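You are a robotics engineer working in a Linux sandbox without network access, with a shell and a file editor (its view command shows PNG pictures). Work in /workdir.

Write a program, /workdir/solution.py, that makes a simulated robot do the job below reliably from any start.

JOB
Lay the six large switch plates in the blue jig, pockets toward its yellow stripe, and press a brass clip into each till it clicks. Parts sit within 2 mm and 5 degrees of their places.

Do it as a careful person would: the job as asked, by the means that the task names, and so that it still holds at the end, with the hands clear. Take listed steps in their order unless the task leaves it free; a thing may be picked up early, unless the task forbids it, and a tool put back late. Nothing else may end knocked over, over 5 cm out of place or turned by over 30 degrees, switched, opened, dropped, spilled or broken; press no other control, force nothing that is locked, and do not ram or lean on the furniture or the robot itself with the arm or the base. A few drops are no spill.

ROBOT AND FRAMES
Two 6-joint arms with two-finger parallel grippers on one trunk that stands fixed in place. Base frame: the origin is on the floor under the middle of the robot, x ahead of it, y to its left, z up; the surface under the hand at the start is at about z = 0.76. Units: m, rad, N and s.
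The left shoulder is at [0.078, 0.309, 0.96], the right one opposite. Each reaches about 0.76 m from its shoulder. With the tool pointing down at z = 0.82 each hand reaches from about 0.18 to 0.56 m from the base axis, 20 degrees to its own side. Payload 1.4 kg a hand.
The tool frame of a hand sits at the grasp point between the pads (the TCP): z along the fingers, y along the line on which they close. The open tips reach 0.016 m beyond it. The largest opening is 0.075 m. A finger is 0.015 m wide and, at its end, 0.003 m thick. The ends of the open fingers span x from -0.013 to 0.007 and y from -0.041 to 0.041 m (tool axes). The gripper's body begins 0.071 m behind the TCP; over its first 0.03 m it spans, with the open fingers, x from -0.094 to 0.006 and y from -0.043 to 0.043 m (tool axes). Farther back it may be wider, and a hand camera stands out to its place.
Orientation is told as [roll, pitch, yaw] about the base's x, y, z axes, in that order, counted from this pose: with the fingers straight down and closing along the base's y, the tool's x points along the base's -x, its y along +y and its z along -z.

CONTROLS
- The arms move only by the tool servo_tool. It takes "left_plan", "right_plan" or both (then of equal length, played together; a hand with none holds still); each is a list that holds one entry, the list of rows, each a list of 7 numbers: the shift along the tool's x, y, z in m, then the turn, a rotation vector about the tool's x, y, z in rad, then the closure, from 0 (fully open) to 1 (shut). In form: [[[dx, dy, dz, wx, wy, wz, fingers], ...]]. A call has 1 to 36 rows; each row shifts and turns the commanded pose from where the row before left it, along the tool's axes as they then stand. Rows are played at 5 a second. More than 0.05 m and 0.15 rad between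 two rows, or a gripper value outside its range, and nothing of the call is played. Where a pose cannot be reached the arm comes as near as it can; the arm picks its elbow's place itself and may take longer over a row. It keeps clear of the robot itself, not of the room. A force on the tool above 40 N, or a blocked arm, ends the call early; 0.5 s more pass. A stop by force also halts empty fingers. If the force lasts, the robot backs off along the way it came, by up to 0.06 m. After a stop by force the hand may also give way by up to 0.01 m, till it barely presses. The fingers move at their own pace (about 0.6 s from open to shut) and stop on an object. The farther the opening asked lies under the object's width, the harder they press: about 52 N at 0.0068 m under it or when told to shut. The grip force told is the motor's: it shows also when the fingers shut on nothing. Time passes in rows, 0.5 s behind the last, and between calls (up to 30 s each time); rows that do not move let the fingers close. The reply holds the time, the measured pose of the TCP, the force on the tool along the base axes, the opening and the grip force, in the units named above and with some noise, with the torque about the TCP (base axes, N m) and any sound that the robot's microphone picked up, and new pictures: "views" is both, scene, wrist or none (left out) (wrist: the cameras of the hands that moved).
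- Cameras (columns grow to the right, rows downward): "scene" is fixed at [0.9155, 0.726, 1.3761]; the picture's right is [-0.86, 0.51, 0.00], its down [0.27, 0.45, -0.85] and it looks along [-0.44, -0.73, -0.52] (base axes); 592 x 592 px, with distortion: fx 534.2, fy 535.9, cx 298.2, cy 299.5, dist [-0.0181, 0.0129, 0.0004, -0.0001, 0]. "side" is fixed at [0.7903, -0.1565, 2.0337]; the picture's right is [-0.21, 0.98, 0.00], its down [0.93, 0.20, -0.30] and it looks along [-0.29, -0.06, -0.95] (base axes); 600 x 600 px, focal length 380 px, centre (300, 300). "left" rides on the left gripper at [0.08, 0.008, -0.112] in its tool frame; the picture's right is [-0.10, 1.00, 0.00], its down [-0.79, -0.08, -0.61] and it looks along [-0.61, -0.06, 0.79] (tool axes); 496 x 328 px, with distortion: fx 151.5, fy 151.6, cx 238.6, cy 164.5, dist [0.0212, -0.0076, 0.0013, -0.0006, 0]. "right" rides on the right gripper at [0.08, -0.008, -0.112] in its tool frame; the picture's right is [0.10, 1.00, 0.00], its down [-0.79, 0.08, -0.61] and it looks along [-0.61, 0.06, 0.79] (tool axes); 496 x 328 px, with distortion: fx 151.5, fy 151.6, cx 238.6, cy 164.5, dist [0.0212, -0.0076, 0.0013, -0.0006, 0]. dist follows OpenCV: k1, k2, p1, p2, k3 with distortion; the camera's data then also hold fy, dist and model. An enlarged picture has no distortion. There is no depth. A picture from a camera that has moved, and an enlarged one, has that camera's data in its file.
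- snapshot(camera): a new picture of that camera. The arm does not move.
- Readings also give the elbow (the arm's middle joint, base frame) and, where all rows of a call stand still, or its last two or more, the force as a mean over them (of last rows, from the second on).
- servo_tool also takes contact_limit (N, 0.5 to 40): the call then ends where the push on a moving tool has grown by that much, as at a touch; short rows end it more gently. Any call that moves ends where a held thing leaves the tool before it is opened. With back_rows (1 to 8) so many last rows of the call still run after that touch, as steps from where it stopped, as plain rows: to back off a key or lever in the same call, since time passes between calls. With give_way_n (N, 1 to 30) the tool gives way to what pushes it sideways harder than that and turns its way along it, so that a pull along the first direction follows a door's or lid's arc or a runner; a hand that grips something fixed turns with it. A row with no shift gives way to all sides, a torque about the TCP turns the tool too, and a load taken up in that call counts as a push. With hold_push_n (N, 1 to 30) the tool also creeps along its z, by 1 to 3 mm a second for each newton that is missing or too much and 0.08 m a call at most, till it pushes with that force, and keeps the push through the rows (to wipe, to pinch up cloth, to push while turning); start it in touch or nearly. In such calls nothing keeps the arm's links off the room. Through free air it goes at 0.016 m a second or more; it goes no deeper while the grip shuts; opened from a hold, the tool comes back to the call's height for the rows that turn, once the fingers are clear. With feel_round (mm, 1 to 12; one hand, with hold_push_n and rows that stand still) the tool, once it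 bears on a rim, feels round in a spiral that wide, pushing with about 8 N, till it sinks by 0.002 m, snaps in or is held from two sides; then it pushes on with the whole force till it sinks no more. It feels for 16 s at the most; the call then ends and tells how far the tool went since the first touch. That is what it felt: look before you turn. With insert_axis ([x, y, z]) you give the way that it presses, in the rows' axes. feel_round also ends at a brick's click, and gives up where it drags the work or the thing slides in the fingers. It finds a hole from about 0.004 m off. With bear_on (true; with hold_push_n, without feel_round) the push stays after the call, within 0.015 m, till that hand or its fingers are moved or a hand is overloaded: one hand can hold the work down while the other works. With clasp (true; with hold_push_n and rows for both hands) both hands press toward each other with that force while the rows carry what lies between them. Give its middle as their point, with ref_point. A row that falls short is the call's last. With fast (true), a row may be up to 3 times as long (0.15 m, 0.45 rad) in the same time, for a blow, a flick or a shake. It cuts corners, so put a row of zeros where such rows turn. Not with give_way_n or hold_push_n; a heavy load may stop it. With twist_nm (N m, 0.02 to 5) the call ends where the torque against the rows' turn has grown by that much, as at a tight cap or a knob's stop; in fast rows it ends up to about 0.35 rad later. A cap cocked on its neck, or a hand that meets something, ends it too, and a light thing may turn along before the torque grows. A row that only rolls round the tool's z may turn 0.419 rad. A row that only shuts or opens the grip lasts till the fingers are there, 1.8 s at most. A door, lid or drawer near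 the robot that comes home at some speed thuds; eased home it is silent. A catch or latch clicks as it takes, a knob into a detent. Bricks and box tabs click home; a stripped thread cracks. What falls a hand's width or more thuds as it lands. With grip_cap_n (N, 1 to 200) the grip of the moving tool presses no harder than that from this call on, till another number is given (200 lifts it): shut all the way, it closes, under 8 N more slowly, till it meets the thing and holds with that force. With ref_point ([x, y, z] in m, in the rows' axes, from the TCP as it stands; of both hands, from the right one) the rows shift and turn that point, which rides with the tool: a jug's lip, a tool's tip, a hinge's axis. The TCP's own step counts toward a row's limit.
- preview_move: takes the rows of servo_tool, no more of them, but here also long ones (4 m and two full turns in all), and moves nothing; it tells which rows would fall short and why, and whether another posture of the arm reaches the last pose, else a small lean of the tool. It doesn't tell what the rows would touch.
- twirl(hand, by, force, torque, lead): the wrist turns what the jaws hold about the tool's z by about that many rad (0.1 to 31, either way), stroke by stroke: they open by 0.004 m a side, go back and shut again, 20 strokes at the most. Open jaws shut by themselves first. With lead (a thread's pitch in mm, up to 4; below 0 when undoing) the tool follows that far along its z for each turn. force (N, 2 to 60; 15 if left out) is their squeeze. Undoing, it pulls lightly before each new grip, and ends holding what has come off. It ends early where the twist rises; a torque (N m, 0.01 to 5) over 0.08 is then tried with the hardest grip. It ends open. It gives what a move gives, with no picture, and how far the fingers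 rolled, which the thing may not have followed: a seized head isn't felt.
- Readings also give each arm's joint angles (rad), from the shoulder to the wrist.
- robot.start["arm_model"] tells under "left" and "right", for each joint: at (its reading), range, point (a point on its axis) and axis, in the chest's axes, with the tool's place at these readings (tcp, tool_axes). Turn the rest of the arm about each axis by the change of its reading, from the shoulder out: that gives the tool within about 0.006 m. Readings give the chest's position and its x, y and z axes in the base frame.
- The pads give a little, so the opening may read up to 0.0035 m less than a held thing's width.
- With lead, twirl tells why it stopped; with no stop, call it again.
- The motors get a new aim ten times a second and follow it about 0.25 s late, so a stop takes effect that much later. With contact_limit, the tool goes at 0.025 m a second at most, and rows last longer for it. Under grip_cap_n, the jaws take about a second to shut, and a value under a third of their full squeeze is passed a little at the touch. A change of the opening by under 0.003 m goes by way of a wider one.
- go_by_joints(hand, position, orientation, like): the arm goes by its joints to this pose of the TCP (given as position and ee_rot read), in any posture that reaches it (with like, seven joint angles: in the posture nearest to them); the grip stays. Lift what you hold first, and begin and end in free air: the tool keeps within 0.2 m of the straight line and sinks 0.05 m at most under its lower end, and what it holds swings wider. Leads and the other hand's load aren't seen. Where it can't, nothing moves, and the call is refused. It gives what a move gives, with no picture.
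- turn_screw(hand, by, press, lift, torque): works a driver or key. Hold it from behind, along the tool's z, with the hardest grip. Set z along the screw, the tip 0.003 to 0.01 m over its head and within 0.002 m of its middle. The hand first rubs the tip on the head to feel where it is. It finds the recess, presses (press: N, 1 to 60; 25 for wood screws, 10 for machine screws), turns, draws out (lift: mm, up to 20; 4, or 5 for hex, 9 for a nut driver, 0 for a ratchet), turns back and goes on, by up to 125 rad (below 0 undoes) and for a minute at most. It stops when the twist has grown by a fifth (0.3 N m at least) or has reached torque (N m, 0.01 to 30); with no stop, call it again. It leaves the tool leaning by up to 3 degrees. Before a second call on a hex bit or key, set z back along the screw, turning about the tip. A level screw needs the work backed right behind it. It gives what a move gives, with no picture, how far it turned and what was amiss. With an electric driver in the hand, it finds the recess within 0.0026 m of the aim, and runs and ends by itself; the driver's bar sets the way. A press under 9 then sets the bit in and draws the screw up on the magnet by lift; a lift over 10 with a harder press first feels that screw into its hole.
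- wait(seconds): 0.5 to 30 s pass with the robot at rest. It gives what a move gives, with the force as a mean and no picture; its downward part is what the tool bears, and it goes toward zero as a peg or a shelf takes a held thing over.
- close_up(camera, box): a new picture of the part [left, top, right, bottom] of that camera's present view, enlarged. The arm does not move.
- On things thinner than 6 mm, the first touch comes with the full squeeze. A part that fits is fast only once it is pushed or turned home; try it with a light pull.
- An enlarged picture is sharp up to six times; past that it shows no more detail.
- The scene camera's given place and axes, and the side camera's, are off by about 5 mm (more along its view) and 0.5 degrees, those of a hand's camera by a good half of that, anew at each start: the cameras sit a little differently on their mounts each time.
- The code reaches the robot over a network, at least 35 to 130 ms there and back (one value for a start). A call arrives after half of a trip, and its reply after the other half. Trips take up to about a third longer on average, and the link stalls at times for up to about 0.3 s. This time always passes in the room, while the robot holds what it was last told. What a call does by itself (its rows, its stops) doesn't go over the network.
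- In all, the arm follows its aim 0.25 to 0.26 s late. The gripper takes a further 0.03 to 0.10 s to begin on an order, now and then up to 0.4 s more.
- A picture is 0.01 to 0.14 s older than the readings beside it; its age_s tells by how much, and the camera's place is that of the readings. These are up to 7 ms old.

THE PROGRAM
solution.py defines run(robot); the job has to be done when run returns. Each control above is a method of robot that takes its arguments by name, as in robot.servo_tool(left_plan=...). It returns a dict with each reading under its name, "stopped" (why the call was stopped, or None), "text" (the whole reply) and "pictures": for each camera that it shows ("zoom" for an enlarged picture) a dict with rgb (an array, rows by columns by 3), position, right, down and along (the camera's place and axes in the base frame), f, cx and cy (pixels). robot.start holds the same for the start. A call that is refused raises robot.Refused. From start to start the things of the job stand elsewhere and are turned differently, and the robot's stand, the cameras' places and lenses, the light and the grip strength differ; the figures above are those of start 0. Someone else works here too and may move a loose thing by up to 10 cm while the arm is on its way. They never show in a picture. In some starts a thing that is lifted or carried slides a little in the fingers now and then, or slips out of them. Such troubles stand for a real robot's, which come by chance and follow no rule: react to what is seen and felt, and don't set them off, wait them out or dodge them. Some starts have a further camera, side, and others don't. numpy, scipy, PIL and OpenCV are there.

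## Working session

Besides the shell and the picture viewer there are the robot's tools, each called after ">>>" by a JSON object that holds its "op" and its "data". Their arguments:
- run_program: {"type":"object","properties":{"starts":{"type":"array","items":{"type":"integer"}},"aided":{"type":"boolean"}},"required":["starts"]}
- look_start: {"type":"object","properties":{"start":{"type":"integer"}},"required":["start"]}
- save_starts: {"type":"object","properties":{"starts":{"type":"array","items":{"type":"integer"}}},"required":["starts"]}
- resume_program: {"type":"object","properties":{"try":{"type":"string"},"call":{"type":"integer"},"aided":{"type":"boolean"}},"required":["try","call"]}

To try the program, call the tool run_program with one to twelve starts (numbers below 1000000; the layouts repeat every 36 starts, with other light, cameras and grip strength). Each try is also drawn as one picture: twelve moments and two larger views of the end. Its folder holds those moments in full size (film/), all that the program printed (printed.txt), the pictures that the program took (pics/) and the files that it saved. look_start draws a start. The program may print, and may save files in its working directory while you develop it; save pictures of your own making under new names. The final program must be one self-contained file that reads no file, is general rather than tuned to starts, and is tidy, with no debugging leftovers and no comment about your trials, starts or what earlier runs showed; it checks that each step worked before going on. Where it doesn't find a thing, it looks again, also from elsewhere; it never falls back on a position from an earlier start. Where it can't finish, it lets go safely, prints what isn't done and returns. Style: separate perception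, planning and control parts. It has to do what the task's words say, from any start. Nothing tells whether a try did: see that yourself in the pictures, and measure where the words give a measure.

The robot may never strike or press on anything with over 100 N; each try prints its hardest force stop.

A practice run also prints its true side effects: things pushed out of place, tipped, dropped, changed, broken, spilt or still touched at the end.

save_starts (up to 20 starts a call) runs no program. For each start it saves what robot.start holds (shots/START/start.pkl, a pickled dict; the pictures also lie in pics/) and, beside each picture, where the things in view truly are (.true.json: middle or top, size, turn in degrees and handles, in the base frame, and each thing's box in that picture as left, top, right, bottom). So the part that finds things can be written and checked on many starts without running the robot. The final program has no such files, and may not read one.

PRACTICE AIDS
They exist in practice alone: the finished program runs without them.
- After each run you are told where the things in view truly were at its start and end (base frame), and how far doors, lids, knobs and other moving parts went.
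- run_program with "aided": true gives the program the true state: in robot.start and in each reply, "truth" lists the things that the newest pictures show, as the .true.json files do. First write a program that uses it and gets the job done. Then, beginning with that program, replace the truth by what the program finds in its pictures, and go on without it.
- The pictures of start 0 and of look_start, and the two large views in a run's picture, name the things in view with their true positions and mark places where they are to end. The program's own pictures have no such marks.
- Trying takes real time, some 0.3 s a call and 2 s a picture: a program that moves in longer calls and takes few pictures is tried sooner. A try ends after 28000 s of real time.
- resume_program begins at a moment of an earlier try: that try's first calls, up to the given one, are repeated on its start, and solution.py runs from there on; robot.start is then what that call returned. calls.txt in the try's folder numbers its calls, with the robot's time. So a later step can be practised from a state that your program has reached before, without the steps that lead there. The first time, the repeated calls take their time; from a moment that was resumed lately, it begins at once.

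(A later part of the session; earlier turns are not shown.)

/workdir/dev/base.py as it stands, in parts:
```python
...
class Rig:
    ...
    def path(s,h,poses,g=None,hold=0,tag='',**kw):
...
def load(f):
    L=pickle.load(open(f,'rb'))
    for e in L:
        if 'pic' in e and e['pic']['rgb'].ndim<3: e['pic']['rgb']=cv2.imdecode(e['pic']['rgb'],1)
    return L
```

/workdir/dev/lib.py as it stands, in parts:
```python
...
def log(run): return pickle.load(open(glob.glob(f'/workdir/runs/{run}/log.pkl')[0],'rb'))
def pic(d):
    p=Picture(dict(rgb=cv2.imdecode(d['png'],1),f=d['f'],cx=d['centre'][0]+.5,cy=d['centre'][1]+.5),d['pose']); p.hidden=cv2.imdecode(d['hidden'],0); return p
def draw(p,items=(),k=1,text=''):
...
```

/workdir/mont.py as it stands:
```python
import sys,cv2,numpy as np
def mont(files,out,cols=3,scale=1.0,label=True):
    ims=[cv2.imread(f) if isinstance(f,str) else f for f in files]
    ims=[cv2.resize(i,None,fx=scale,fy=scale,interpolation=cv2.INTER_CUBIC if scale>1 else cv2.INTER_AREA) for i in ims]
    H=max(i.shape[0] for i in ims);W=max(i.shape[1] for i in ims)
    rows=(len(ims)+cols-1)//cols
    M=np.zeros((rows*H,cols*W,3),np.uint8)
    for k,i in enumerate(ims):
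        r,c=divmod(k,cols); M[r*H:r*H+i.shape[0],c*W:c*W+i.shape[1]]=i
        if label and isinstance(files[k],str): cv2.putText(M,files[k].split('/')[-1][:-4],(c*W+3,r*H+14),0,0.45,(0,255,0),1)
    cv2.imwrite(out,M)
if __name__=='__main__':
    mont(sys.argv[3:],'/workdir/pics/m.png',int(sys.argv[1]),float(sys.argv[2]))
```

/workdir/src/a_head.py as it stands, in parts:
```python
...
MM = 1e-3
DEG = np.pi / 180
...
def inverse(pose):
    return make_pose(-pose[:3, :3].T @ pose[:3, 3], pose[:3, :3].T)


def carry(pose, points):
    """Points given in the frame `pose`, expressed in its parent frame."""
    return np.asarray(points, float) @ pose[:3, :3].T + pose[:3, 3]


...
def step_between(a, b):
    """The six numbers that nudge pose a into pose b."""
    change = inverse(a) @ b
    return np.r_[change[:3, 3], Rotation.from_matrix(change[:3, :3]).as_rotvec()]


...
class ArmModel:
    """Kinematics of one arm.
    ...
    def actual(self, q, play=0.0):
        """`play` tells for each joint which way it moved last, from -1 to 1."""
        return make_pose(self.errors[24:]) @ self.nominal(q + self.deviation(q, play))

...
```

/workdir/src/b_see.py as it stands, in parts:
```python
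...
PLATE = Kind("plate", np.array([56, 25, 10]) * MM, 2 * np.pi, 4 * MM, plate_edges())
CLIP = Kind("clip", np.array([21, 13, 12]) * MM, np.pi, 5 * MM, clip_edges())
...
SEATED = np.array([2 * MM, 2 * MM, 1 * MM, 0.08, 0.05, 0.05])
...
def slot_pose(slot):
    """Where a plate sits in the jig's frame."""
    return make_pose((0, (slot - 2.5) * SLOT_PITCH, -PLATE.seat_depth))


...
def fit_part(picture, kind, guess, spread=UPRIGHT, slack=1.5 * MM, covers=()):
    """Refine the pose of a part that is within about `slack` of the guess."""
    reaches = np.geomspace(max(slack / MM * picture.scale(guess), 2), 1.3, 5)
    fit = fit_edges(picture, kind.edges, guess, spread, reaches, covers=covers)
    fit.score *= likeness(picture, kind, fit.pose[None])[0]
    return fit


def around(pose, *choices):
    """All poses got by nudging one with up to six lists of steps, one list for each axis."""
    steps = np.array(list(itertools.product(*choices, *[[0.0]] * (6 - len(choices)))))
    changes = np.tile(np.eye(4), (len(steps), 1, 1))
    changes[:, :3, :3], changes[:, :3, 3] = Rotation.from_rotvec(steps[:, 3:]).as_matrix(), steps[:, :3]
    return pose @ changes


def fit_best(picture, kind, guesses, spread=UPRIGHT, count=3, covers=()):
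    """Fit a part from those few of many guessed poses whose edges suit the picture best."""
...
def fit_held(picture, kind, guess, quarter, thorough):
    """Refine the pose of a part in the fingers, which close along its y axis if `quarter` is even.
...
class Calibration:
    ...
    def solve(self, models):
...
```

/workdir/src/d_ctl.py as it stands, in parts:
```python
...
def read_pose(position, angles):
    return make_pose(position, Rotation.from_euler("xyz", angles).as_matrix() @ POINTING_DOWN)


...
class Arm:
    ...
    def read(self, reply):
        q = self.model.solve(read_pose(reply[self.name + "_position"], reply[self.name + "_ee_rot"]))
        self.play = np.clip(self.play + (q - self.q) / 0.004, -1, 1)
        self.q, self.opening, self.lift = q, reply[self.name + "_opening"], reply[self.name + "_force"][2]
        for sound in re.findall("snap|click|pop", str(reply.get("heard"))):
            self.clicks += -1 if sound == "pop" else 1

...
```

>>> {"op": "run_program", "data": {"starts": [200,202,204,206,210,211]}}

```text
start 200: the program ran to its end; ended at 1201 s after 547 calls; force stops 0; side effects: none; picture: runs/030_start200/film.png
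truly, at the start (base frame, m): large switch plate middle [0.497, -0.235, 0.765], turned 8.0 degrees; large switch plate middle [0.435, -0.325, 0.765], turned 14.0 degrees; large switch plate middle [0.57, -0.351, 0.765], turned -177.0 degrees; large switch plate middle [0.459, -0.41, 0.765], turned 165.0 degrees; large switch plate middle [0.597, -0.515, 0.765], turned 140.0 degrees; large switch plate middle [0.558, -0.439, 0.765], turned -25.0 degrees; brass contact clip middle [0.309, 0.282, 0.766], turned 158.0 degrees; brass contact clip middle [0.445, 0.287, 0.766], turned 49.0 degrees; brass contact clip middle [0.466, 0.209, 0.766], turned -148.0 degrees; brass contact clip middle [0.507, 0.325, 0.766], turned 72.0 degrees; brass contact clip middle [0.44, 0.095, 0.766], turned 3.0 degrees; brass contact clip middle [0.593, 0.114, 0.766], turned -162.0 degrees; steel clip dish middle [0.53, 0.025, 0.765], turned 94.0 degrees; moulded switch plate middle [0.649, 0.096, 0.762], turned -56.0 degrees; moulded switch plate middle [0.666, 0.083, 0.767], turned -96.0 degrees; moulded switch plate middle [0.664, 0.031, 0.767], turned -148.0 degrees
truly, at the end (base frame, m): large switch plate middle [0.395, -0.029, 0.773], turned 0.0 degrees; large switch plate middle [0.395, -0.071, 0.773], turned 0.0 degrees; large switch plate middle [0.395, -0.155, 0.773], turned 0.0 degrees; large switch plate middle [0.395, -0.113, 0.773], turned 0.0 degrees; large switch plate middle [0.395, 0.013, 0.773], turned 0.0 degrees; large switch plate middle [0.395, 0.055, 0.773], turned 1.0 degrees; brass contact clip middle [0.405, 0.013, 0.779], turned -180.0 degrees; brass contact clip middle [0.404, 0.055, 0.779], turned 1.0 degrees; brass contact clip middle [0.404,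 -0.029, 0.779], turned 180.0 degrees; brass contact clip middle [0.405, -0.071, 0.779], turned 0.0 degrees; brass contact clip middle [0.405, -0.113, 0.779], turned -1.0 degrees; brass contact clip middle [0.405, -0.155, 0.779], turned -1.0 degrees; press lever middle [0.566, -0.771, 1.047], turned to -0.0 degrees (shut 0.0, open 95.0)
truly, parts that move: press lever turns from 0 (shut) to 95 (open) degrees: -0 at the start, -0 to -0 on the way, -0 at the end; pliers handle turns from 0 (shut) to 17 (open) degrees: 0 at the start, 0 to 0 on the way, 0 at the end
Setback: the plate is not under the hand.
Setback: a plate is no longer where it was.
All six plates are in the jig with their clips clicked in.
t 1201 calls 547 cpu 87

start 202: the program ran to its end; ended at 3195 s after 1451 calls; force stops 0; side effects: none; picture: runs/030_start202/film.png
truly, at the start (base frame, m): large switch plate middle [0.446, -0.318, 0.765], turned -13.0 degrees; large switch plate middle [0.433, -0.373, 0.765], turned 11.0 degrees; large switch plate middle [0.522, -0.374, 0.765], turned -95.0 degrees; large switch plate middle [0.541, -0.294, 0.765], turned 58.0 degrees; large switch plate middle [0.663, -0.471, 0.765], turned -83.0 degrees; large switch plate middle [0.525, -0.208, 0.765], turned 93.0 degrees; brass contact clip middle [0.321, -0.225, 0.766], turned -95.0 degrees; brass contact clip middle [0.462, 0.154, 0.766], turned 125.0 degrees; brass contact clip middle [0.555, 0.168, 0.766], turned -121.0 degrees; brass contact clip middle [0.548, -0.144, 0.766], turned 92.0 degrees; brass contact clip middle [0.543, 0.245, 0.766], turned -93.0 degrees; brass contact clip middle [0.482, 0.09, 0.766], turned -153.0 degrees; contact clip middle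 [0.51, -0.058, 0.765], turned 129.0 degrees; contact clip middle [0.527, -0.06, 0.765], turned 106.0 degrees; contact clip middle [0.516, -0.046, 0.765], turned 108.0 degrees; contact clip middle [0.513, -0.03, 0.765], turned -134.0 degrees
truly, at the end (base frame, m): large switch plate middle [0.395, -0.163, 0.773], turned 0.0 degrees; large switch plate middle [0.395, -0.205, 0.773], turned 0.0 degrees; large switch plate middle [0.395, -0.121, 0.773], turned 0.0 degrees; large switch plate middle [0.395, -0.079, 0.773], turned 0.0 degrees; large switch plate middle [0.395, 0.005, 0.773], turned 0.0 degrees; large switch plate middle [0.395, -0.037, 0.773], turned 0.0 degrees; brass contact clip middle [0.404, -0.205, 0.779], turned 180.0 degrees; brass contact clip middle [0.405, 0.005, 0.779], turned -180.0 degrees; brass contact clip middle [0.404, -0.079, 0.779], turned 0.0 degrees; brass contact clip middle [0.404, -0.163, 0.779], turned -180.0 degrees; brass contact clip middle [0.404, -0.121, 0.779], turned 0.0 degrees; brass contact clip middle [0.405, -0.037, 0.779], turned -180.0 degrees
truly, parts that move: press lever turns from 0 (shut) to 95 (open) degrees: -0 at the start, -0 to -0 on the way, -0 at the end; press ram slides from 0 (shut) to 62 (open) mm: -0 at the start, -0 to -0 on the way, -0 at the end
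Setback: the plate does not go into its seat.
Setback: the clip does not go into its seat.
Setback: the clip does not go into its seat.
The plate of slot 4 is not in its seat.
Setback: the fingers did not close on the clip.
Setback: a clip is no longer where it was.
Setback: the fingers did not close on the clip.
Setback: the fingers did not close on the clip.
Setback: the fingers did not close on the clip.
Setback: the fingers did not close on the clip.
Setback: the fingers did not close on the clip.
Setback: the fingers did not close on the clip.
Setback: the fingers did not close on the clip.
Setback: the fingers did not close on the clip.
Setback: the fingers did not close on the clip.
Setback: the clip does not stand free on the table.
Setback: the fingers did not close on the clip.
Setback: something is in the way under the clip.
Setback: the fingers do not get down beside the clip.
Setback: the clip does not go into its seat.
The plate of slot 4 is not in its seat.
Setback: the fingers did not close on the plate.
Setback: a plate is no longer where it was.
Setback: a plate is no longer where it was.
Setback: the fingers did not close on the plate.
Setback: a plate is no longer where it was.
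Setback: the fingers did not close on the plate.
Setback: a plate is no longer where it was.
Setback: a plate is no longer where it was.
Setback: a plate is no longer where it was.
Not done: not all clips have clicked.
t 3195 calls 1451 cpu 403

start 204: the program ran to its end; ended at 1226 s after 582 calls; force stops 0; side effects: none; picture: runs/030_start204/film.png
truly, at the start (base frame, m): large switch plate middle [0.615, -0.359, 0.765], turned -131.0 degrees; large switch plate middle [0.442, -0.292, 0.765], turned 6.0 degrees; large switch plate middle [0.486, -0.391, 0.765], turned 116.0 degrees; large switch plate middle [0.521, -0.226, 0.765], turned 140.0 degrees; large switch plate middle [0.479, -0.072, 0.765], turned -65.0 degrees; large switch plate middle [0.553, -0.081, 0.765], turned -25.0 degrees; brass contact clip middle [0.627, 0.222, 0.766], turned -67.0 degrees; brass contact clip middle [0.405, 0.192, 0.766], turned 72.0 degrees; brass contact clip middle [0.439, 0.16, 0.766], turned -85.0 degrees; brass contact clip middle [0.579, 0.178, 0.766], turned 11.0 degrees; brass contact clip middle [0.508, 0.251, 0.766], turned -44.0 degrees; brass contact clip middle [0.609, 0.296, 0.766], turned -101.0 degrees; assembled switch plate middle [0.624, -0.258, 0.762], turned 84.0 degrees; assembled switch plate middle [0.63, -0.22, 0.762], turned 85.0 degrees; fitted contact clip middle [0.631, -0.214, 0.763], turned 85.0 degrees; assembled switch plate middle [0.639, -0.183, 0.762], turned 85.0 degrees
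truly, at the end (base frame, m): large switch plate middle [0.395, 0.105, 0.773], turned 0.0 degrees; large switch plate middle [0.395, -0.105, 0.773], turned 0.0 degrees; large switch plate middle [0.395, -0.063, 0.773], turned 0.0 degrees; large switch plate middle [0.395, 0.021, 0.773], turned 0.0 degrees; large switch plate middle [0.395, -0.021, 0.773], turned 0.0 degrees; large switch plate middle [0.395, 0.063, 0.773], turned 0.0 degrees; brass contact clip middle [0.405, -0.105, 0.779], turned -180.0 degrees; brass contact clip middle [0.404, 0.105, 0.779], turned 0.0 degrees; brass contact clip middle [0.404, 0.063, 0.779], turned -180.0 degrees; brass contact clip middle [0.404, -0.063, 0.779], turned 0.0 degrees; brass contact clip middle [0.404, 0.021, 0.779], turned 0.0 degrees; brass contact clip middle [0.405, -0.021, 0.779], turned 180.0 degrees; press lever middle [0.566, -0.721, 1.047], turned to -0.0 degrees (shut 0.0, open 95.0); microfibre cloth middle [0.307, -0.788, 0.763]
truly, parts that move: press lever turns from 0 (shut) to 95 (open) degrees: -0 at the start, -0 to -0 on the way, -0 at the end; press ram slides from 0 (shut) to 62 (open) mm: -0 at the start, -0 to -0 on the way, -0 at the end; probe arm turns from -48 (shut) to 0 (open) degrees: -48 at the start, -48 to -48 on the way, -48 at the end
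Setback: the plate is not under the hand.
Setback: a plate is no longer where it was.
Setback: the plate does not go into its seat.
All six plates are in the jig with their clips clicked in.
t 1226 calls 582 cpu 92

start 206: the program ran to its end; ended at 1209 s after 580 calls; force stops 0; side effects: none; picture: runs/030_start206/film.png
truly, at the start (base frame, m): large switch plate middle [0.486, -0.056, 0.765], turned -96.0 degrees; large switch plate middle [0.436, -0.27, 0.765], turned 7.0 degrees; large switch plate middle [0.601, -0.455, 0.765], turned -169.0 degrees; large switch plate middle [0.537, -0.11, 0.765], turned 87.0 degrees; large switch plate middle [0.508, -0.192, 0.765], turned -22.0 degrees; large switch plate middle [0.567, -0.325, 0.765], turned -57.0 degrees; brass contact clip middle [0.467, 0.321, 0.766], turned 173.0 degrees; brass contact clip middle [0.453, 0.193, 0.766], turned -143.0 degrees; brass contact clip middle [0.504, 0.216, 0.766], turned 106.0 degrees; brass contact clip middle [0.45, 0.357, 0.766], turned -9.0 degrees; brass contact clip middle [0.57, 0.263, 0.766], turned -140.0 degrees; brass contact clip middle [0.489, 0.401, 0.766], turned -112.0 degrees; contact clip middle [0.522, 0.086, 0.765], turned -161.0 degrees; contact clip middle [0.513, 0.07, 0.765], turned -134.0 degrees; contact clip middle [0.542, 0.092, 0.765], turned 171.0 degrees; contact clip middle [0.526, 0.068, 0.765], turned -104.0 degrees
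truly, at the end (base frame, m): large switch plate middle [0.395, 0.021, 0.773], turned 0.0 degrees; large switch plate middle [0.395, -0.105, 0.773], turned 0.0 degrees; large switch plate middle [0.395, -0.063, 0.773], turned 0.0 degrees; large switch plate middle [0.395, 0.105, 0.773], turned 0.0 degrees; large switch plate middle [0.395, -0.021, 0.773], turned 0.0 degrees; large switch plate middle [0.395, 0.063, 0.773], turned 0.0 degrees; brass contact clip middle [0.404, 0.021, 0.779], turned 180.0 degrees; brass contact clip middle [0.405, -0.021, 0.779], turned -180.0 degrees; brass contact clip middle [0.405, -0.063, 0.779], turned -180.0 degrees; brass contact clip middle [0.404, 0.105, 0.779], turned 0.0 degrees; brass contact clip middle [0.404, -0.105, 0.779], turned 180.0 degrees; brass contact clip middle [0.404, 0.063, 0.779], turned 180.0 degrees; press lever middle [0.566, -0.721, 1.047], turned to -0.0 degrees (shut 0.0, open 95.0); microfibre cloth middle [0.308, -0.788, 0.763]
truly, parts that move: press lever turns from 0 (shut) to 95 (open) degrees: -0 at the start, -0 to -0 on the way, -0 at the end; press ram slides from 0 (shut) to 62 (open) mm: -0 at the start, -0 to -0 on the way, -0 at the end; probe arm turns from -48 (shut) to 0 (open) degrees: -48 at the start, -48 to -48 on the way, -48 at the end
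Setback: a clip is no longer where it was.
All six plates are in the jig with their clips clicked in.
t 1208 calls 580 cpu 81

start 210: the program ran to its end; ended at 1377 s after 632 calls; force stops 0; side effects: none; picture: runs/030_start210/film.png
truly, at the start (base frame, m): large switch plate middle [0.54, -0.363, 0.765], turned 28.0 degrees; large switch plate middle [0.441, -0.26, 0.765], turned 10.0 degrees; large switch plate middle [0.489, -0.487, 0.765], turned -80.0 degrees; large switch plate middle [0.561, -0.144, 0.765], turned -134.0 degrees; large switch plate middle [0.686, -0.393, 0.765], turned 35.0 degrees; large switch plate middle [0.462, -0.122, 0.765], turned 70.0 degrees; brass contact clip middle [0.278, 0.179, 0.766], turned 58.0 degrees; brass contact clip middle [0.261, 0.047, 0.766], turned -152.0 degrees; brass contact clip middle [0.622, 0.318, 0.766], turned -11.0 degrees; brass contact clip middle [0.525, 0.127, 0.766], turned -75.0 degrees; brass contact clip middle [0.564, 0.212, 0.766], turned -177.0 degrees; brass contact clip middle [0.522, 0.231, 0.766], turned 127.0 degrees; microfibre cloth middle [0.308, -0.838, 0.763]; press lever middle [0.566, -0.771, 1.047], turned to -0.0 degrees (shut 0.0, open 95.0)
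truly, at the end (base frame, m): large switch plate middle [0.395, 0.013, 0.773], turned 0.0 degrees; large switch plate middle [0.395, -0.071, 0.773], turned 0.0 degrees; large switch plate middle [0.395, -0.113, 0.773], turned 0.0 degrees; large switch plate middle [0.395, 0.055, 0.773], turned 0.0 degrees; large switch plate middle [0.395, -0.029, 0.773], turned 0.0 degrees; large switch plate middle [0.395, -0.155, 0.773], turned 0.0 degrees; brass contact clip middle [0.405, -0.113, 0.779], turned 0.0 degrees; brass contact clip middle [0.405, -0.155, 0.779], turned -180.0 degrees; brass contact clip middle [0.405, -0.071, 0.779], turned 180.0 degrees; brass contact clip middle [0.405, -0.029, 0.779], turned 0.0 degrees; brass contact clip middle [0.405, 0.013, 0.779], turned 0.0 degrees; brass contact clip middle [0.405, 0.055, 0.779], turned -180.0 degrees; press lever middle [0.566, -0.771, 1.047], turned to -0.0 degrees (shut 0.0, open 95.0); microfibre cloth middle [0.308, -0.838, 0.763]
truly, parts that move: press lever turns from 0 (shut) to 95 (open) degrees: -0 at the start, -0 to -0 on the way, -0 at the end
Setback: the plate does not go into its seat.
Setback: the plate does not go into its seat.
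All six plates are in the jig with their clips clicked in.
t 1377 calls 632 cpu 97

start 211: the program ran to its end; ended at 1590 s after 719 calls; force stops 0; side effects: none; picture: runs/030_start211/film.png
truly, at the start (base frame, m): large switch plate middle [0.517, 0.033, 0.765], turned -119.0 degrees; large switch plate middle [0.439, -0.219, 0.765], turned 14.0 degrees; large switch plate middle [0.463, -0.304, 0.765], turned 59.0 degrees; large switch plate middle [0.614, -0.224, 0.765], turned -78.0 degrees; large switch plate middle [0.564, -0.107, 0.765], turned -140.0 degrees; large switch plate middle [0.603, -0.311, 0.765], turned -150.0 degrees; brass contact clip middle [0.657, 0.435, 0.766], turned -40.0 degrees; brass contact clip middle [0.372, 0.27, 0.766], turned -180.0 degrees; brass contact clip middle [0.445, 0.412, 0.766], turned 0.0 degrees; brass contact clip middle [0.443, -0.092, 0.766], turned 60.0 degrees; brass contact clip middle [0.602, -0.049, 0.766], turned 93.0 degrees; brass contact clip middle [0.551, 0.401, 0.766], turned -13.0 degrees; contact clip middle [0.51, 0.142, 0.765], turned 129.0 degrees; contact clip middle [0.513, 0.17, 0.765], turned -134.0 degrees; contact clip middle [0.516, 0.154, 0.765], turned 108.0 degrees; contact clip middle [0.527, 0.14, 0.765], turned 106.0 degrees
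truly, at the end (base frame, m): large switch plate middle [0.395, 0.205, 0.773], turned 0.0 degrees; large switch plate middle [0.395, -0.005, 0.773], turned 0.0 degrees; large switch plate middle [0.395, 0.037, 0.773], turned 0.0 degrees; large switch plate middle [0.395, 0.121, 0.773], turned 0.0 degrees; large switch plate middle [0.395, 0.163, 0.773], turned 0.0 degrees; large switch plate middle [0.395, 0.079, 0.773], turned 0.0 degrees; brass contact clip middle [0.404, 0.079, 0.779], turned 179.0 degrees; brass contact clip middle [0.404, 0.163, 0.779], turned -180.0 degrees; brass contact clip middle [0.404, 0.205, 0.779], turned 0.0 degrees; brass contact clip middle [0.405, -0.005, 0.779], turned 0.0 degrees; brass contact clip middle [0.404, 0.037, 0.779], turned -180.0 degrees; brass contact clip middle [0.405, 0.121, 0.779], turned 0.0 degrees; microfibre cloth middle [0.307, -0.688, 0.763]; press lever middle [0.566, -0.621, 1.047], turned to -0.0 degrees (shut 0.0, open 95.0); press ram middle [0.63, -0.664, 0.96], slid to -0.0 (shut 0.0, open 0.062)
truly, parts that move: press lever turns from 0 (shut) to 95 (open) degrees: -0 at the start, -0 to -0 on the way, -0 at the end; press ram slides from 0 (shut) to 62 (open) mm: -0 at the start, -0 to -0 on the way, -0 at the end; probe arm turns from -48 (shut) to 0 (open) degrees: -48 at the start, -48 to -48 on the way, -48 at the end; tester switch slides from 0 (shut) to 14 (open) mm: 0 at the start, 0 to 0 on the way, 0 at the end
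Setback: the plate does not go into its seat.
Setback: the plate does not go into its seat.
All six plates are in the jig with their clips clicked in.
t 1590 calls 719 cpu 87
```

```bash
cd /workdir && export OMP_NUM_THREADS=1; cat > /tmp/und.py <<'E'
exec(open('/workdir/dev/lib.py').read())
import os
def f(v): return '['+' '.join('%.1f'%x for x in v)+']'
for d in sorted(glob.glob('/workdir/runs/%s_start*'%sys.argv[1])):
    run=os.path.basename(d); L=log(run); line=None; show=False
    for e in L+[dict(tag='move',grasp=(0,0),call=0,kind='',arm=' ',slot=0)]:
        t=e['tag']
        if t=='move':
            if show: print(line)
            show=False; line=f"{run[9:]} {e['call']} {e['kind']} {e['arm'][0]} q{e['grasp'][0]} t{e['grasp'][1]/DEG:.0f} s{e['slot']}:"
        elif t=='inserted': line+=f" {e['kind'][0].upper()}{f(e['off'][:3])}"+(' r%.0f,%.0f'%tuple(e['off'][3:5]) if e['kind']=='plate' else '')
        elif t=='under': line+=' U%.2f/%.2f'%(e['lying'],e['hanging']); show=True
        elif t=='setback' and line: line+=' !'+e['text'][4:30]; show|='go into' in e['text']
        elif t=='call' and e['r'].get('heard') and line: line+=' <%s>'%e['r']['heard']
E
python3 /tmp/und.py 030 | cut -c1-420
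```

```text
200 319 clip l q0 t0 s5: <snap> C[-0.9 0.3 0.7] U0.31/1.00 P[-1.1 0.1 1.4] r38,25
200 376 clip l q0 t12 s3: C[-0.1 0.4 0.8] <snap> U0.26/0.71 P[-1.1 -0.1 2.5] r46,25
200 410 clip l q0 t18 s2: C[-0.6 0.7 1.4] <snap> U0.18/1.00 P[-0.5 0.1 1.2] r42,20
200 500 clip r q0 t0 s0: <snap> C[-0.4 -0.3 0.3] U0.43/0.94 P[-0.9 -0.2 1.0] r-42,18
202 269 clip r q0 t0 s0: <snap> C[-0.0 -0.4 -0.1] U0.48/0.60 C[-1.8 -0.3 5.2] U0.50/0.61 P[-2.5 0.2 5.3] r-31,33 P[-3.8 0.0 5.5] r-37,38 P[-5.1 0.4 5.5] r35,41 P[-7.2 0.4 5.7] r42,40 !plate does not go into its
202 398 clip l q2 t6 s5: C[-0.3 -0.3 0.2] <snap> U0.15/1.00 P[-0.2 -0.0 0.5] r36,12
202 506 clip l q0 t6 s5: C[6.8 -5.1 11.7] U0.86/0.30 C[6.1 -5.7 11.7] U0.86/0.23 C[-0.6 -4.0 11.3] U1.00/0.13 C[-1.7 -4.3 11.3] U1.00/0.20 !clip does not go into its 
202 582 clip r q0 t0 s2: <snap> C[-0.3 0.1 -0.0] U0.49/0.61 P[-4.5 0.2 4.3] r-35,31 P[3.0 0.0 2.5] r-30,26
202 654 clip l q1 t21 s3: C[-0.1 1.4 -0.1] <snap> U0.00/0.52 !clip does not go into its 
202 1080 clip r q2 t0 s3: C[1.2 2.0 -5.0] U0.00/0.00 C[0.2 0.2 -3.0] U0.00/0.00 C[-5.3 4.8 -5.1] U0.00/0.00 C[-4.3 2.6 -5.1] U0.00/0.00 !clip does not go into its 
204 319 clip l q0 t0 s5: C[0.3 0.7 0.2] <snap> U0.37/0.94 P[-0.4 0.1 -0.0] r36,15
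204 377 clip l q2 t0 s3: C[-1.0 -0.5 0.1] <snap> U0.23/1.00 P[-0.2 -0.1 -0.1] r30,11
204 413 clip l q0 t18 s1: C[1.5 -0.2 -0.2] <snap> U0.24/0.76 P[7.4 -2.2 9.9] r28,-2 P[8.1 -2.3 10.0] r24,-1 P[19.1 0.5 7.8] r36,-66 P[18.0 0.6 8.1] r32,-67 !plate does not go into its
204 533 clip l q3 t21 s0: C[-0.2 -1.3 -0.4] <snap> U0.00/0.92 P[-0.3 -1.4 -0.3] r37,21
206 294 clip l q0 t0 s5: <snap> C[-0.1 0.6 -0.0] U0.48/0.95 P[-1.2 0.5 0.6] r41,29
206 353 clip l q2 t0 s3: C[-0.6 -0.8 0.0] <snap> U0.36/1.00 P[-0.5 0.2 0.1] r45,23
206 389 clip l q0 t9 s2: C[0.6 0.8 -0.2] <snap> U0.38/0.85 P[-0.2 0.2 0.3] r40,16
206 447 clip l q3 t21 s0: C[0.2 -1.2 -0.4] <snap> U0.00/0.81 P[0.2 -1.6 -0.4] r42,15 !ip is no longer where it w
210 278 clip r q0 t0 s0: <snap> C[-0.2 -0.7 0.3] U0.63/0.80 P[-0.4 -0.4 1.2] r-42,29
210 346 clip l q2 t9 s3: C[-0.2 -0.3 0.1] <snap> U0.30/0.64 !plate does not go into its
210 414 clip l q1 t0 s4: C[-0.0 0.2 0.2] <snap> U0.14/0.96 P[0.0 -0.5 1.4] r22,15
210 477 clip l q2 t21 s2: C[-0.8 0.1 0.0] <snap> U0.23/0.90 P[8.2 -5.3 9.5] r14,-6 P[9.3 -3.1 8.6] r18,-9 P[21.2 5.7 10.0] r46,-70 <pop> P[14.1 1.0 4.5] r38,-40 !plate does not go into its
211 357 clip r q0 t0 s0: <snap> C[0.1 -0.4 -0.2] U0.48/0.63 !plate does not go into its
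211 461 clip l q0 t0 s5: <snap> C[-0.0 0.4 -0.4] U0.16/0.63 P[-5.9 0.1 5.6] r38,52 P[-8.5 0.2 5.6] r42,48 P[-13.6 -0.0 5.8] r-28,65 P[-13.0 -0.1 6.0] r-28,65 !plate does not go into its
211 555 clip l q2 t12 s3: <snap> C[-0.6 -0.1 -0.5] U0.54/0.81 P[-1.1 -0.1 1.2] r48,21
211 613 clip l q1 t0 s1: C[-2.3 -0.2 2.9] U0.84/0.25 C[0.3 0.4 -0.6] <snap>
211 669 clip l q0 t0 s2: C[0.6 0.4 0.1] <snap> U0.50/1.00 P[-0.5 0.2 0.6] r40,31
```

```bash
cd /workdir && export OMP_NUM_THREADS=1; python3 dev/trace.py 030_start202 260 660 | cut -c1-520; cat > /tmp/hv.py <<'E'
exec(open('/workdir/dev/lib.py').read())
import os
ims=[]; cases=[]
for d in sorted(glob.glob('/workdir/runs/030_start*')):
    run=os.path.basename(d); L=log(run)
    for i,e in enumerate(L):
        if e['tag']=='move': mv=e
        if e['tag']=='held': h=e; j=L[i+1]
        if e['tag']=='under' and e['hanging']>0.45:
            cases.append((run,e['call'],h,j['fit']['pose']@slot_pose(mv['slot']),mv['grasp']))
            nxt=next(x for x in L[i:] if x['tag']=='held')
            if e['hanging']<0.8 or e['call'] in range(477,510):
                ims.append(draw(pic(h['picture']),[(CLIP.edges,h['fit']['pose'])]+[(PLATE.edges,nxt['fit']['pose'])]*(nxt['kind']=='plate'),1,'%s %d %.2f %.2f'%(run[9:],e['call'],e['hanging'],nxt['fit']['score'])))
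pickle.dump(cases,open('/tmp/hang.pkl','wb')); print(len(ims)); mont(ims[:12],'pics/m.png',3,1)
E
python3 /tmp/hv.py
```

```text
a h0.85 IN[0.0 -0.0 0.0] CHK5 insp0.91[-0.5 0.5 0.4][15 5 1] ol0.5/8 
269 t545 clip r q0 t0 a0 g8.0 [0.319 -0.225 0.761]>0 hov 0.92[-2.4 -0.5 3.5] a fl-3.4 a grip[0.1 0.1 0.5] o-1.3 h0.73 a a <282 heard: snap> h0.50 IN[-0.0 -0.4 -0.1] p10:3N p16:5N p22:10N p28:14N p34:16N h0.75[1.6 0.0 0.0][-0 -400 0] U0.48/0.60 a h0.83 IN[-1.8 -0.3 5.2] h0.91 U0.50/0.61 h0.62 a a h0.58 IN[-2.5 0.2 5.3] ol3.2/5 h0.57 a h0.63 IN[-3.8 0.0 5.5] ol3.0/4 h0.56[-3.5 0.1 0.0][-1 1 -1] a h0.56 IN[-5.1 0.4 5.5] ol3.0/4 h0.43 a a a h0.47 IN[-7.2 0.4 5.7] ol3.0/4 h0.49[-3.4 0.0 -0.0][0 2 2] 
  331 SETBACK the plate does not go into its seat CHK1 insp0.79[0.7 0.0 0.1][34 -16 -6] ol0.8/6 
344 t700 plate r q0 t0 a0 g8.0 [0.404 -0.300 0.762]>0 hov 0.93[-0.5 0.4 -0.8] a fl-0.7 a grip[0.3 -1.3 0.3] o-0.9 h0.91 a a h0.88 IN[1.9 -0.8 5.1] ol2.7/6 h0.91 a a h0.82 IN[-0.4 -0.3 1.5] CHK0 insp0.86[0.0 0.2 0.4][-7 -31 -2] ol0.3/8 CHK0 insp0.66[-0.2 0.1 -0.1][-15 -15 -1] 
373 t759 clip r q2 t0 a0 g8.0 [0.546 -0.145 0.759]>1 hov 0.97[0.8 -1.7 -0.7] a a fl0.3 a grip[0.6 -0.2 0.2] o-1.3 h0.94[2.2 -0.2 -0.0][0 -9 -1] a a a <388 heard: snap> h0.78 j0.76[-0.2 -0.5 -0.9] IN[0.1 0.6 0.0]click CHK1 insp0.79[-0.3 -0.2 0.1][11 -19 7] insp0.86[0.2 -0.5 0.4][15 -43 1] ol0.7/8 
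398 t821 clip l q2 t6 a0 g8.0 [0.462 0.156 0.760]>5 hov 0.95[-1.4 -0.5 -1.6] a fl0.9 a grip[-2.7 1.4 -0.2] o-1.4 h0.90 a a h0.55 j0.77[-0.7 0.3 -0.3] IN[-0.3 -0.3 0.2] <413 heard: snap> p10:3N p16:6N p22:8N p28:10N p34:12N h0.50 j0.77[0.2 0.3 1.3] U0.15/1.00 h1.00 a h0.83 IN[-0.2 -0.0 0.5] CHK5 insp0.86[-0.4 -0.3 0.6][-13 -1 2] ol0.7/8 CHK5 insp0.24[-0.0 0.4 -0.1][18 -18 9] 
506 t1011 clip l q0 t6 a0 g8.0 [0.543 0.247 0.759]>5 hov 0.92[-2.9 -1.0 0.8] a a fl-1.2 a grip[-0.9 1.3 0.3] o-1.2 h0.86 a a a a h0.86 IN[6.8 -5.1 11.7] h0.86 U0.86/0.30 a h0.79 IN[6.1 -5.7 11.7] h0.79 U0.86/0.23 a h0.86 j0.76[0.3 0.5 -0.2] IN[-0.6 -4.0 11.3] h0.86 U1.00/0.13 a h0.79 j0.73[0.9 0.9 -0.6] IN[-1.7 -4.3 11.3] h0.79 U1.00/0.20 
  548 SETBACK the clip does not go into its seat CHK4 insp0.72[0.1 0.9 -0.6][36 -12 2] ol0.5/6 CHK5 insp0.81[0.4 -0.7 0.1][-51 -11 5] ol0.6/6 
582 t1198 clip r q0 t0 a0 g8.0 [0.398 0.077 0.759]>2 hov 0.96[-1.3 -1.6 -0.8] a fl0.4 a grip[-1.2 -2.8 -0.9] o-1.3 h0.94 a <594 heard: snap> h0.52 IN[-0.3 0.1 -0.0] p10:5N p16:6N p22:10N p28:12N p34:14N h0.83[2.5 -0.1 -0.0][0 -248 0] j0.76[-0.2 -0.6 -0.3] U0.49/0.61 h0.70 a h0.58 IN[-4.5 0.2 4.3] ol3.2/5 h0.85[-2.6 0.2 0.1][-2 417 -3] a a h0.81 IN[3.0 0.0 2.5] ol0.7/4 CHK2 insp0.90[0.9 0.4 0.2][0 -44 -2] ol1.1/8 CHK2 insp0.42[-0.3 0.2 -0.2][-12 -15 -7] 
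626 t1290 clip l q0 t12 a0 g8.0 [0.482 0.091 0.759]>4 hov 0.87[0.5 -1.1 -2.2] a fl1.1 a a a grip[-0.3 1.0 0.2] o-1.0 h0.65 j0.82[-0.2 -0.0 -1.5] a <640 heard: snap> h0.35 j0.79[-0.6 -0.1 -0.5] IN[0.0 0.9 0.1]click CHK4 insp0.29[-0.1 1.1 -0.0][8 -18 11] insp0.94[-1.1 0.5 0.4][-19 16 -2] ol0.9/8 CHK4 insp0.67[-0.1 1.4 -0.1][42 -18 12] 
654 t1363 clip l q1 t21 a0 g8.0 [0.556 0.170 0.758]>3 hov 0.93[0.1 0.1 -0.8] a fl0.0 
10
```

View /workdir/pics/m.png

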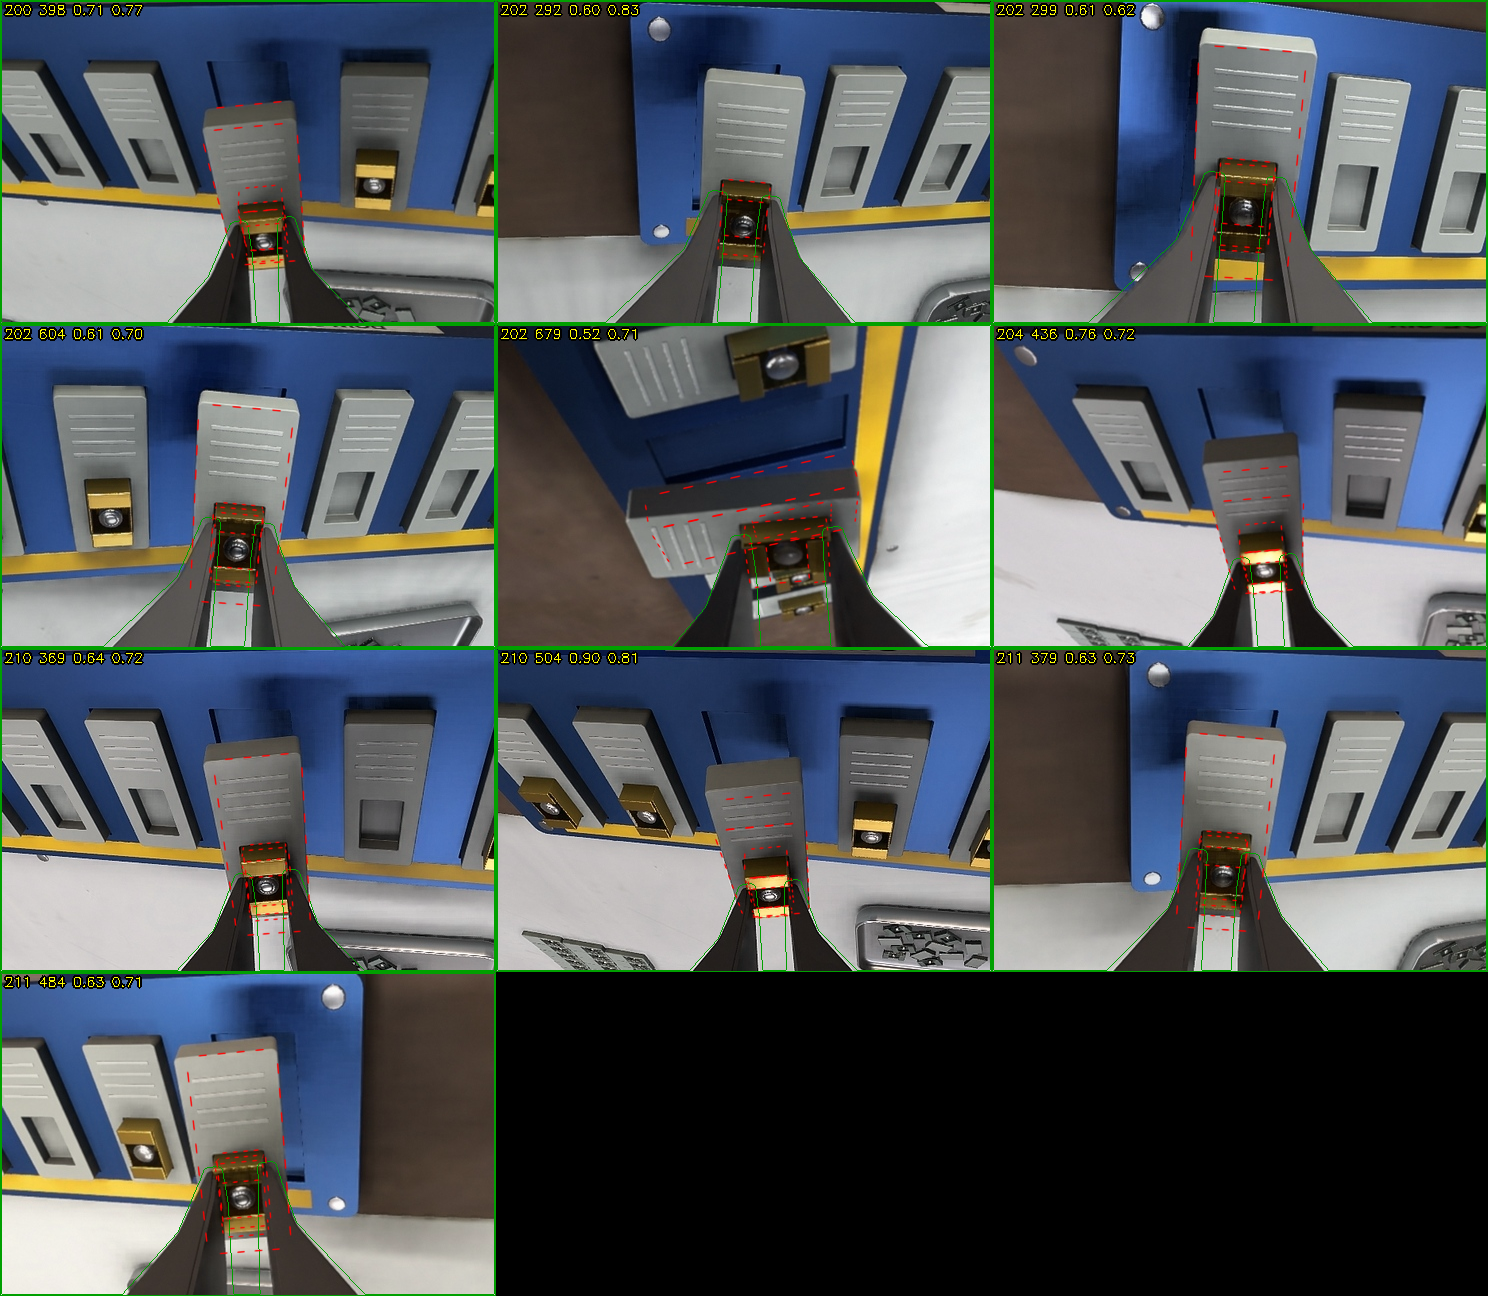

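```bash
cd /workdir && export OMP_NUM_THREADS=1; cat > /tmp/hv2.py <<'E'
exec(open('/workdir/dev/lib.py').read())
import os
if not os.path.exists('/tmp/hang2.pkl'):
  cases=[]
  for d in sorted(glob.glob('/workdir/runs/030_start*')+glob.glob('/workdir/runs/02[69]_start*')):
    run=os.path.basename(d); L=log(run)
    err=next(e for e in L if e['tag']=='cal')['errors']
    M={n:ArmModel(s,np.eye(4)) for n,s in (('left',1),('right',-1))}; Q={n:None for n in M}; P={n:np.zeros(6) for n in M}; H={n:[] for n in M}
    for n,x in zip(M,err): M[n].errors=x
    cnt=0
    for i,e in enumerate(L):
        if e['tag']=='call' and e['n']=='servo_tool':
            n='left' if 'left_plan' in e['kw'] else 'right'; r=e['r']
            q=M[n].solve(read_pose(r[n+'_position'],r[n+'_ee_rot']))
            if Q[n] is not None: P[n]=np.clip(P[n]+(q-Q[n])/0.004,-1,1)
            Q[n]=q; H[n].append(M[n].actual(q,P[n]))
        if e['tag']=='move': mv=e; cnt=0
        if e['tag']=='held' and e['kind']=='clip':
            cnt+=1
            if cnt%2 and cnt>1:
                h=H[mv['arm']]
                cases.append((run,e['call'],e['picture'],e['was'],e['fit']['pose'],L[i+1]['fit']['pose']@slot_pose(mv['slot']),h[-1]@inverse(h[-2]),mv['grasp']))
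  pickle.dump(cases,open('/tmp/hang2.pkl','wb'))
cases=pickle.load(open('/tmp/hang2.pkl','rb')); ims=[]
for run,call,p,was,clip,slot,lift,g in cases:
    p=pic(p); covers=[carry(clip,CLIP.corners)]; steps=np.arange(-4,5)*0.8*MM
    guess=lift@slot
    hang=fit_best(p,PLATE,around(guess,steps,steps,np.array([-2,0,2])*MM,[0],(-0.06,0,0.06),(-0.025,0,0.025)),SEATED/2,covers=covers)
    ly=fit_part(p,PLATE,slot,SEATED,covers=covers)
    again=fit_held(p,PLATE,hang.pose,g[0],True)
    print(run[:3],run[9:],call,'q%d t%.0f'%(g[0],g[1]/DEG),'lying %.2f hanging %.2f'%(ly.score,hang.score),(step_between(guess,hang.pose)*1e3).round(1),'again %.2f'%again.score,(step_between(hang.pose,again.pose)*1e3).round(0) if hang.score>ly.score else '')
    if hang.score>ly.score: ims.append((hang.score,draw(p,[(PLATE.edges,hang.pose)],1,'%s %d %.2f'%(run[9:],call,hang.score))))
mont([im for _,im in sorted(ims,key=lambda x:x[0])[:9]],'pics/m.png',3,1)
E
python3 /tmp/hv2.py
```

```text
026 120 493 q3 t0 lying 0.90 hanging 0.40 [ -0.    2.9  -2.  -20.   70.7  45.1] again 0.38 
026 74 393 q2 t21 lying 0.94 hanging 0.40 [ 3.7  0.9 -1.9  3.4 70.3 21.4] again 0.45 
026 97 414 q2 t12 lying 0.87 hanging 0.38 [-3.2 -1.1  2.  -3.2  3.6 -6.8] again 0.39 
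029 203 345 q0 t0 lying 0.86 hanging 0.22 [  3.3   0.   -2.   12.8 -59.5  14.8] again 0.31 
029 206 350 q0 t0 lying 0.44 hanging 0.95 [ -1.   -0.7   0.  -12.5  48.9  -4. ] again 0.96 [ 0. -0. -0. -1. -4.  2.]
029 206 362 q0 t0 lying 0.42 hanging 0.95 [-0.2  1.2  1.9  8.3  6.6  7.1] again 0.77 [-0. -0. -0.  0.  4. -2.]
029 206 374 q0 t0 lying 0.33 hanging 1.00 [ -0.   -0.2   0.1 -15.8  41.5  -1.3] again 0.96 [ 0. -0.  0. -2. -8.  1.]
029 206 597 q0 t0 lying 0.53 hanging 0.09 [  1.5  -2.4  -2.   -7.7  58.7 -19. ] again 0.07 
029 206 607 q0 t0 lying 0.68 hanging 0.24 [  0.9   4.1  -1.9 -19.1   2.5 -34.2] again 0.30 
029 206 622 q0 t0 lying 0.93 hanging 0.27 [  3.1   1.6  -2.  -10.6   0.6  15. ] again 0.33 
029 206 819 q0 t0 lying 0.00 hanging 0.06 [  3.3  -3.5   2.1   7.3  -3.7 -27.3] again 0.06 [-3. -0.  0.  0. -6.  1.]
029 206 826 q0 t0 lying 0.00 hanging 0.07 [ 3.2 -3.   2.  -2.4 63.6 25.2] again 0.02 [-1.  0. -0. -0.  5.  0.]
029 206 836 q0 t0 lying 0.00 hanging 0.00 [ -3.5  -3.6  -2.    3.6  52.5 -51. ] again 0.00 
029 207 422 q2 t21 lying 0.96 hanging 0.20 [ -3.4  -0.7   2.    7.8  59.4 -26.8] again 0.37 
029 210 469 q2 t21 lying 0.83 hanging 0.38 [-1.9 -2.2 -2.1 -5.6 -4.3 32.3] again 0.39 
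029 210 476 q2 t21 lying 0.79 hanging 0.34 [-0.9 -3.8 -2.   4.1 58.5 24.5] again 0.40 
029 210 483 q2 t21 lying 0.88 hanging 0.39 [ -0.6  -3.2  -1.9  11.6  55.8 -22.4] again 0.38 
029 211 363 q0 t0 lying 0.89 hanging 0.28 [ 3.1  3.8  2.  -5.9 -0.7 25.4] again 0.33 
029 211 478 q1 t0 lying 0.84 hanging 0.20 [ 2.7  0.3  1.9  2.8 63.1 31.8] again 0.21 
030 200 342 q0 t0 lying 0.40 hanging 1.00 [-1.   0.8  1.8  5.5 13.4 -3. ] again 0.85 [-0. -0. -0.  0.  8. -0.]
030 200 398 q0 t12 lying 0.31 hanging 1.00 [ 0.1 -0.6  0.2 -4.7  6.7  0.5] again 0.93 [-0.  0.  0. -0.  0. -0.]
030 200 433 q0 t18 lying 0.21 hanging 1.00 [ 0.2 -0.7  0.1  4.1 -1.2  1.5] again 0.90 [-0.  0. -0.  0.  3.  0.]
030 200 524 q0 t0 lying 0.46 hanging 1.00 [-2.3  0.3 -0.   8.4  6.   5.8] again 0.96 [-0. -0. -0.  0.  2. -2.]
030 202 292 q0 t0 lying 0.48 hanging 1.00 [-0.9 -0.2 -0.1  4.2 -1.2  1.5] again 0.92 [-0.  0. -0.  0.  1.  0.]
030 202 299 q0 t0 lying 0.49 hanging 0.57 [ -3.1  -0.7   0.1  -7.7 -58.   17.2] again 0.56 [ 0.  0.  0. -0.  2.  2.]
030 202 421 q2 t6 lying 0.22 hanging 0.95 [-2.5 -0.2 -0.1  3.7 51.2 -2.6] again 0.90 [ 0.  0. -0. -0. -1. -0.]
030 202 527 q0 t6 lying 0.84 hanging 0.18 [  1.2  -3.5   1.9  15.4   3.2 -32.6] again 0.19 
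030 202 534 q0 t6 lying 0.89 hanging 0.10 [-1.2 -3.8 -2.  17.  61.9 18.9] again 0.09 
030 202 541 q0 t6 lying 1.00 hanging 0.13 [  3.7  -4.    2.1   9.1 -54.3  24.4] again 0.16 
030 202 548 q0 t6 lying 1.00 hanging 0.12 [ 2.7 -3.6 -2.   2.3 65.5 35.6] again 0.22 
030 202 604 q0 t0 lying 0.48 hanging 1.00 [-1.2  0.8 -0.   2.9 -5.6 -2.2] again 0.92 [-0.  0. -0.  0.  0. -0.]
030 202 679 q1 t21 lying 0.01 hanging 0.88 [  0.4  -2.2  -1.8 -28.7  -7.5   8.4] again 0.72 [ 0. -0. -0. -3. -1. -2.]
030 202 1098 q2 t0 lying 0.00 hanging 0.01 [  2.5   3.9   2.1 -10.5  -0.1  19.2] again 0.04 [-0.  0.  0. -1. -1. -2.]
030 202 1111 q2 t0 lying 0.00 hanging 0.00 [ 0.7 -4.  -2.  12.1 -0.1 26.6] again 0.00 [-4. -0. -0.  1.  3. -1.]
030 202 1119 q2 t0 lying 0.00 hanging 0.00 [ -0.7   2.4   1.9   0.1 -68.   28.3] again 0.00 
030 202 1126 q2 t0 lying 0.00 hanging 0.00 [  1.9   3.5  -2.   -7.   -2.3 -24.7] again 0.00 
030 204 343 q0 t0 lying 0.40 hanging 0.94 [-0.1  0.5 -1.8 -9.5  4.7  2.2] again 0.92 [-0. -0.  0. -1.  3.  0.]
030 204 401 q2 t0 lying 0.24 hanging 0.95 [ -1.2   0.3  -0.1 -12.3   4.5  -9.6] again 0.82 [-0.  0. -0. -0.  7.  1.]
030 204 436 q0 t18 lying 0.28 hanging 1.00 [-0.7 -0.6  0.   2.5 -0.4 -1.6] again 0.84 [-0. -0. -0. -0. 11. -1.]
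030 204 556 q3 t21 lying 0.00 hanging 0.88 [ -0.1   0.7  -0.2 -16.7 -24.2  -4.2] again 0.79 [ -0.  -0.  -0. -11.   1.   3.]
030 206 316 q0 t0 lying 0.48 hanging 0.95 [-1.3  0.   1.8  3.3  9.5  0.1] again 0.74 [-0.  0. -0.  0.  1.  0.]
030 206 377 q2 t0 lying 0.35 hanging 1.00 [-0.4  0.9 -0.  -5.   3.9 -2.5] again 0.96 [-0. -0. -0. -0.  4. -0.]
030 206 412 q0 t9 lying 0.32 hanging 1.00 [-0.7 -0.2  0.1 -0.6  3.1 -0.2] again 0.93 [-0. -0.  0. -0. -0. -0.]
030 206 469 q3 t21 lying 0.00 hanging 0.85 [ 0.7  0.4 -0.1 -2.3 -4.8  4.8] again 0.77 [  0.   0.  -0. -19.  -1.  -1.]
030 210 302 q0 t0 lying 0.65 hanging 1.00 [-0.7  0.1 -0.  -3.  36.   1.4] again 0.93 [  0.   0.   0.   0. -13.  -0.]
030 210 369 q2 t9 lying 0.33 hanging 0.95 [-2.  -1.3  1.8 -9.6 -2.8 -8.9] again 0.84 [-0. -0. -0. -0.  8.  1.]
030 210 437 q1 t0 lying 0.14 hanging 1.00 [  0.3  -0.4  -0.1 -21.5  57.8 -21.8] again 0.97 [ 0. -0. -0. -1. -0.  0.]
030 210 504 q2 t21 lying 0.27 hanging 1.00 [ -0.8  -0.9   0.2 -12.9  -1.9  -2.8] again 0.84 [-0. -0. -0. -2. 12. -0.]
030 211 379 q0 t0 lying 0.48 hanging 1.00 [-2.7  1.3 -0.1  3.5  6.   8.2] again 0.93 [-0. -0. -0. -0.  8. -1.]
030 211 484 q0 t0 lying 0.19 hanging 1.00 [-0.7 -0.7  0.1 -9.9 20.4 -6.7] again 1.00 [-0.  0. -0. -1.  6.  1.]
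030 211 578 q2 t12 lying 0.52 hanging 1.00 [ 0.3 -0.7  0.1 -9.2 12.8  5.7] again 0.90 [-0.  0.  0. -0.  5.  0.]
030 211 634 q1 t0 lying 0.85 hanging 0.18 [  4.   -1.3  -2.   -7.7  64.9 -26.7] again 0.25 
030 211 693 q0 t0 lying 0.34 hanging 1.00 [  0.1  -0.6   0.2 -15.3  20.4  -9.2] again 0.96 [-0.  0.  0. -1. 10.  2.]
```

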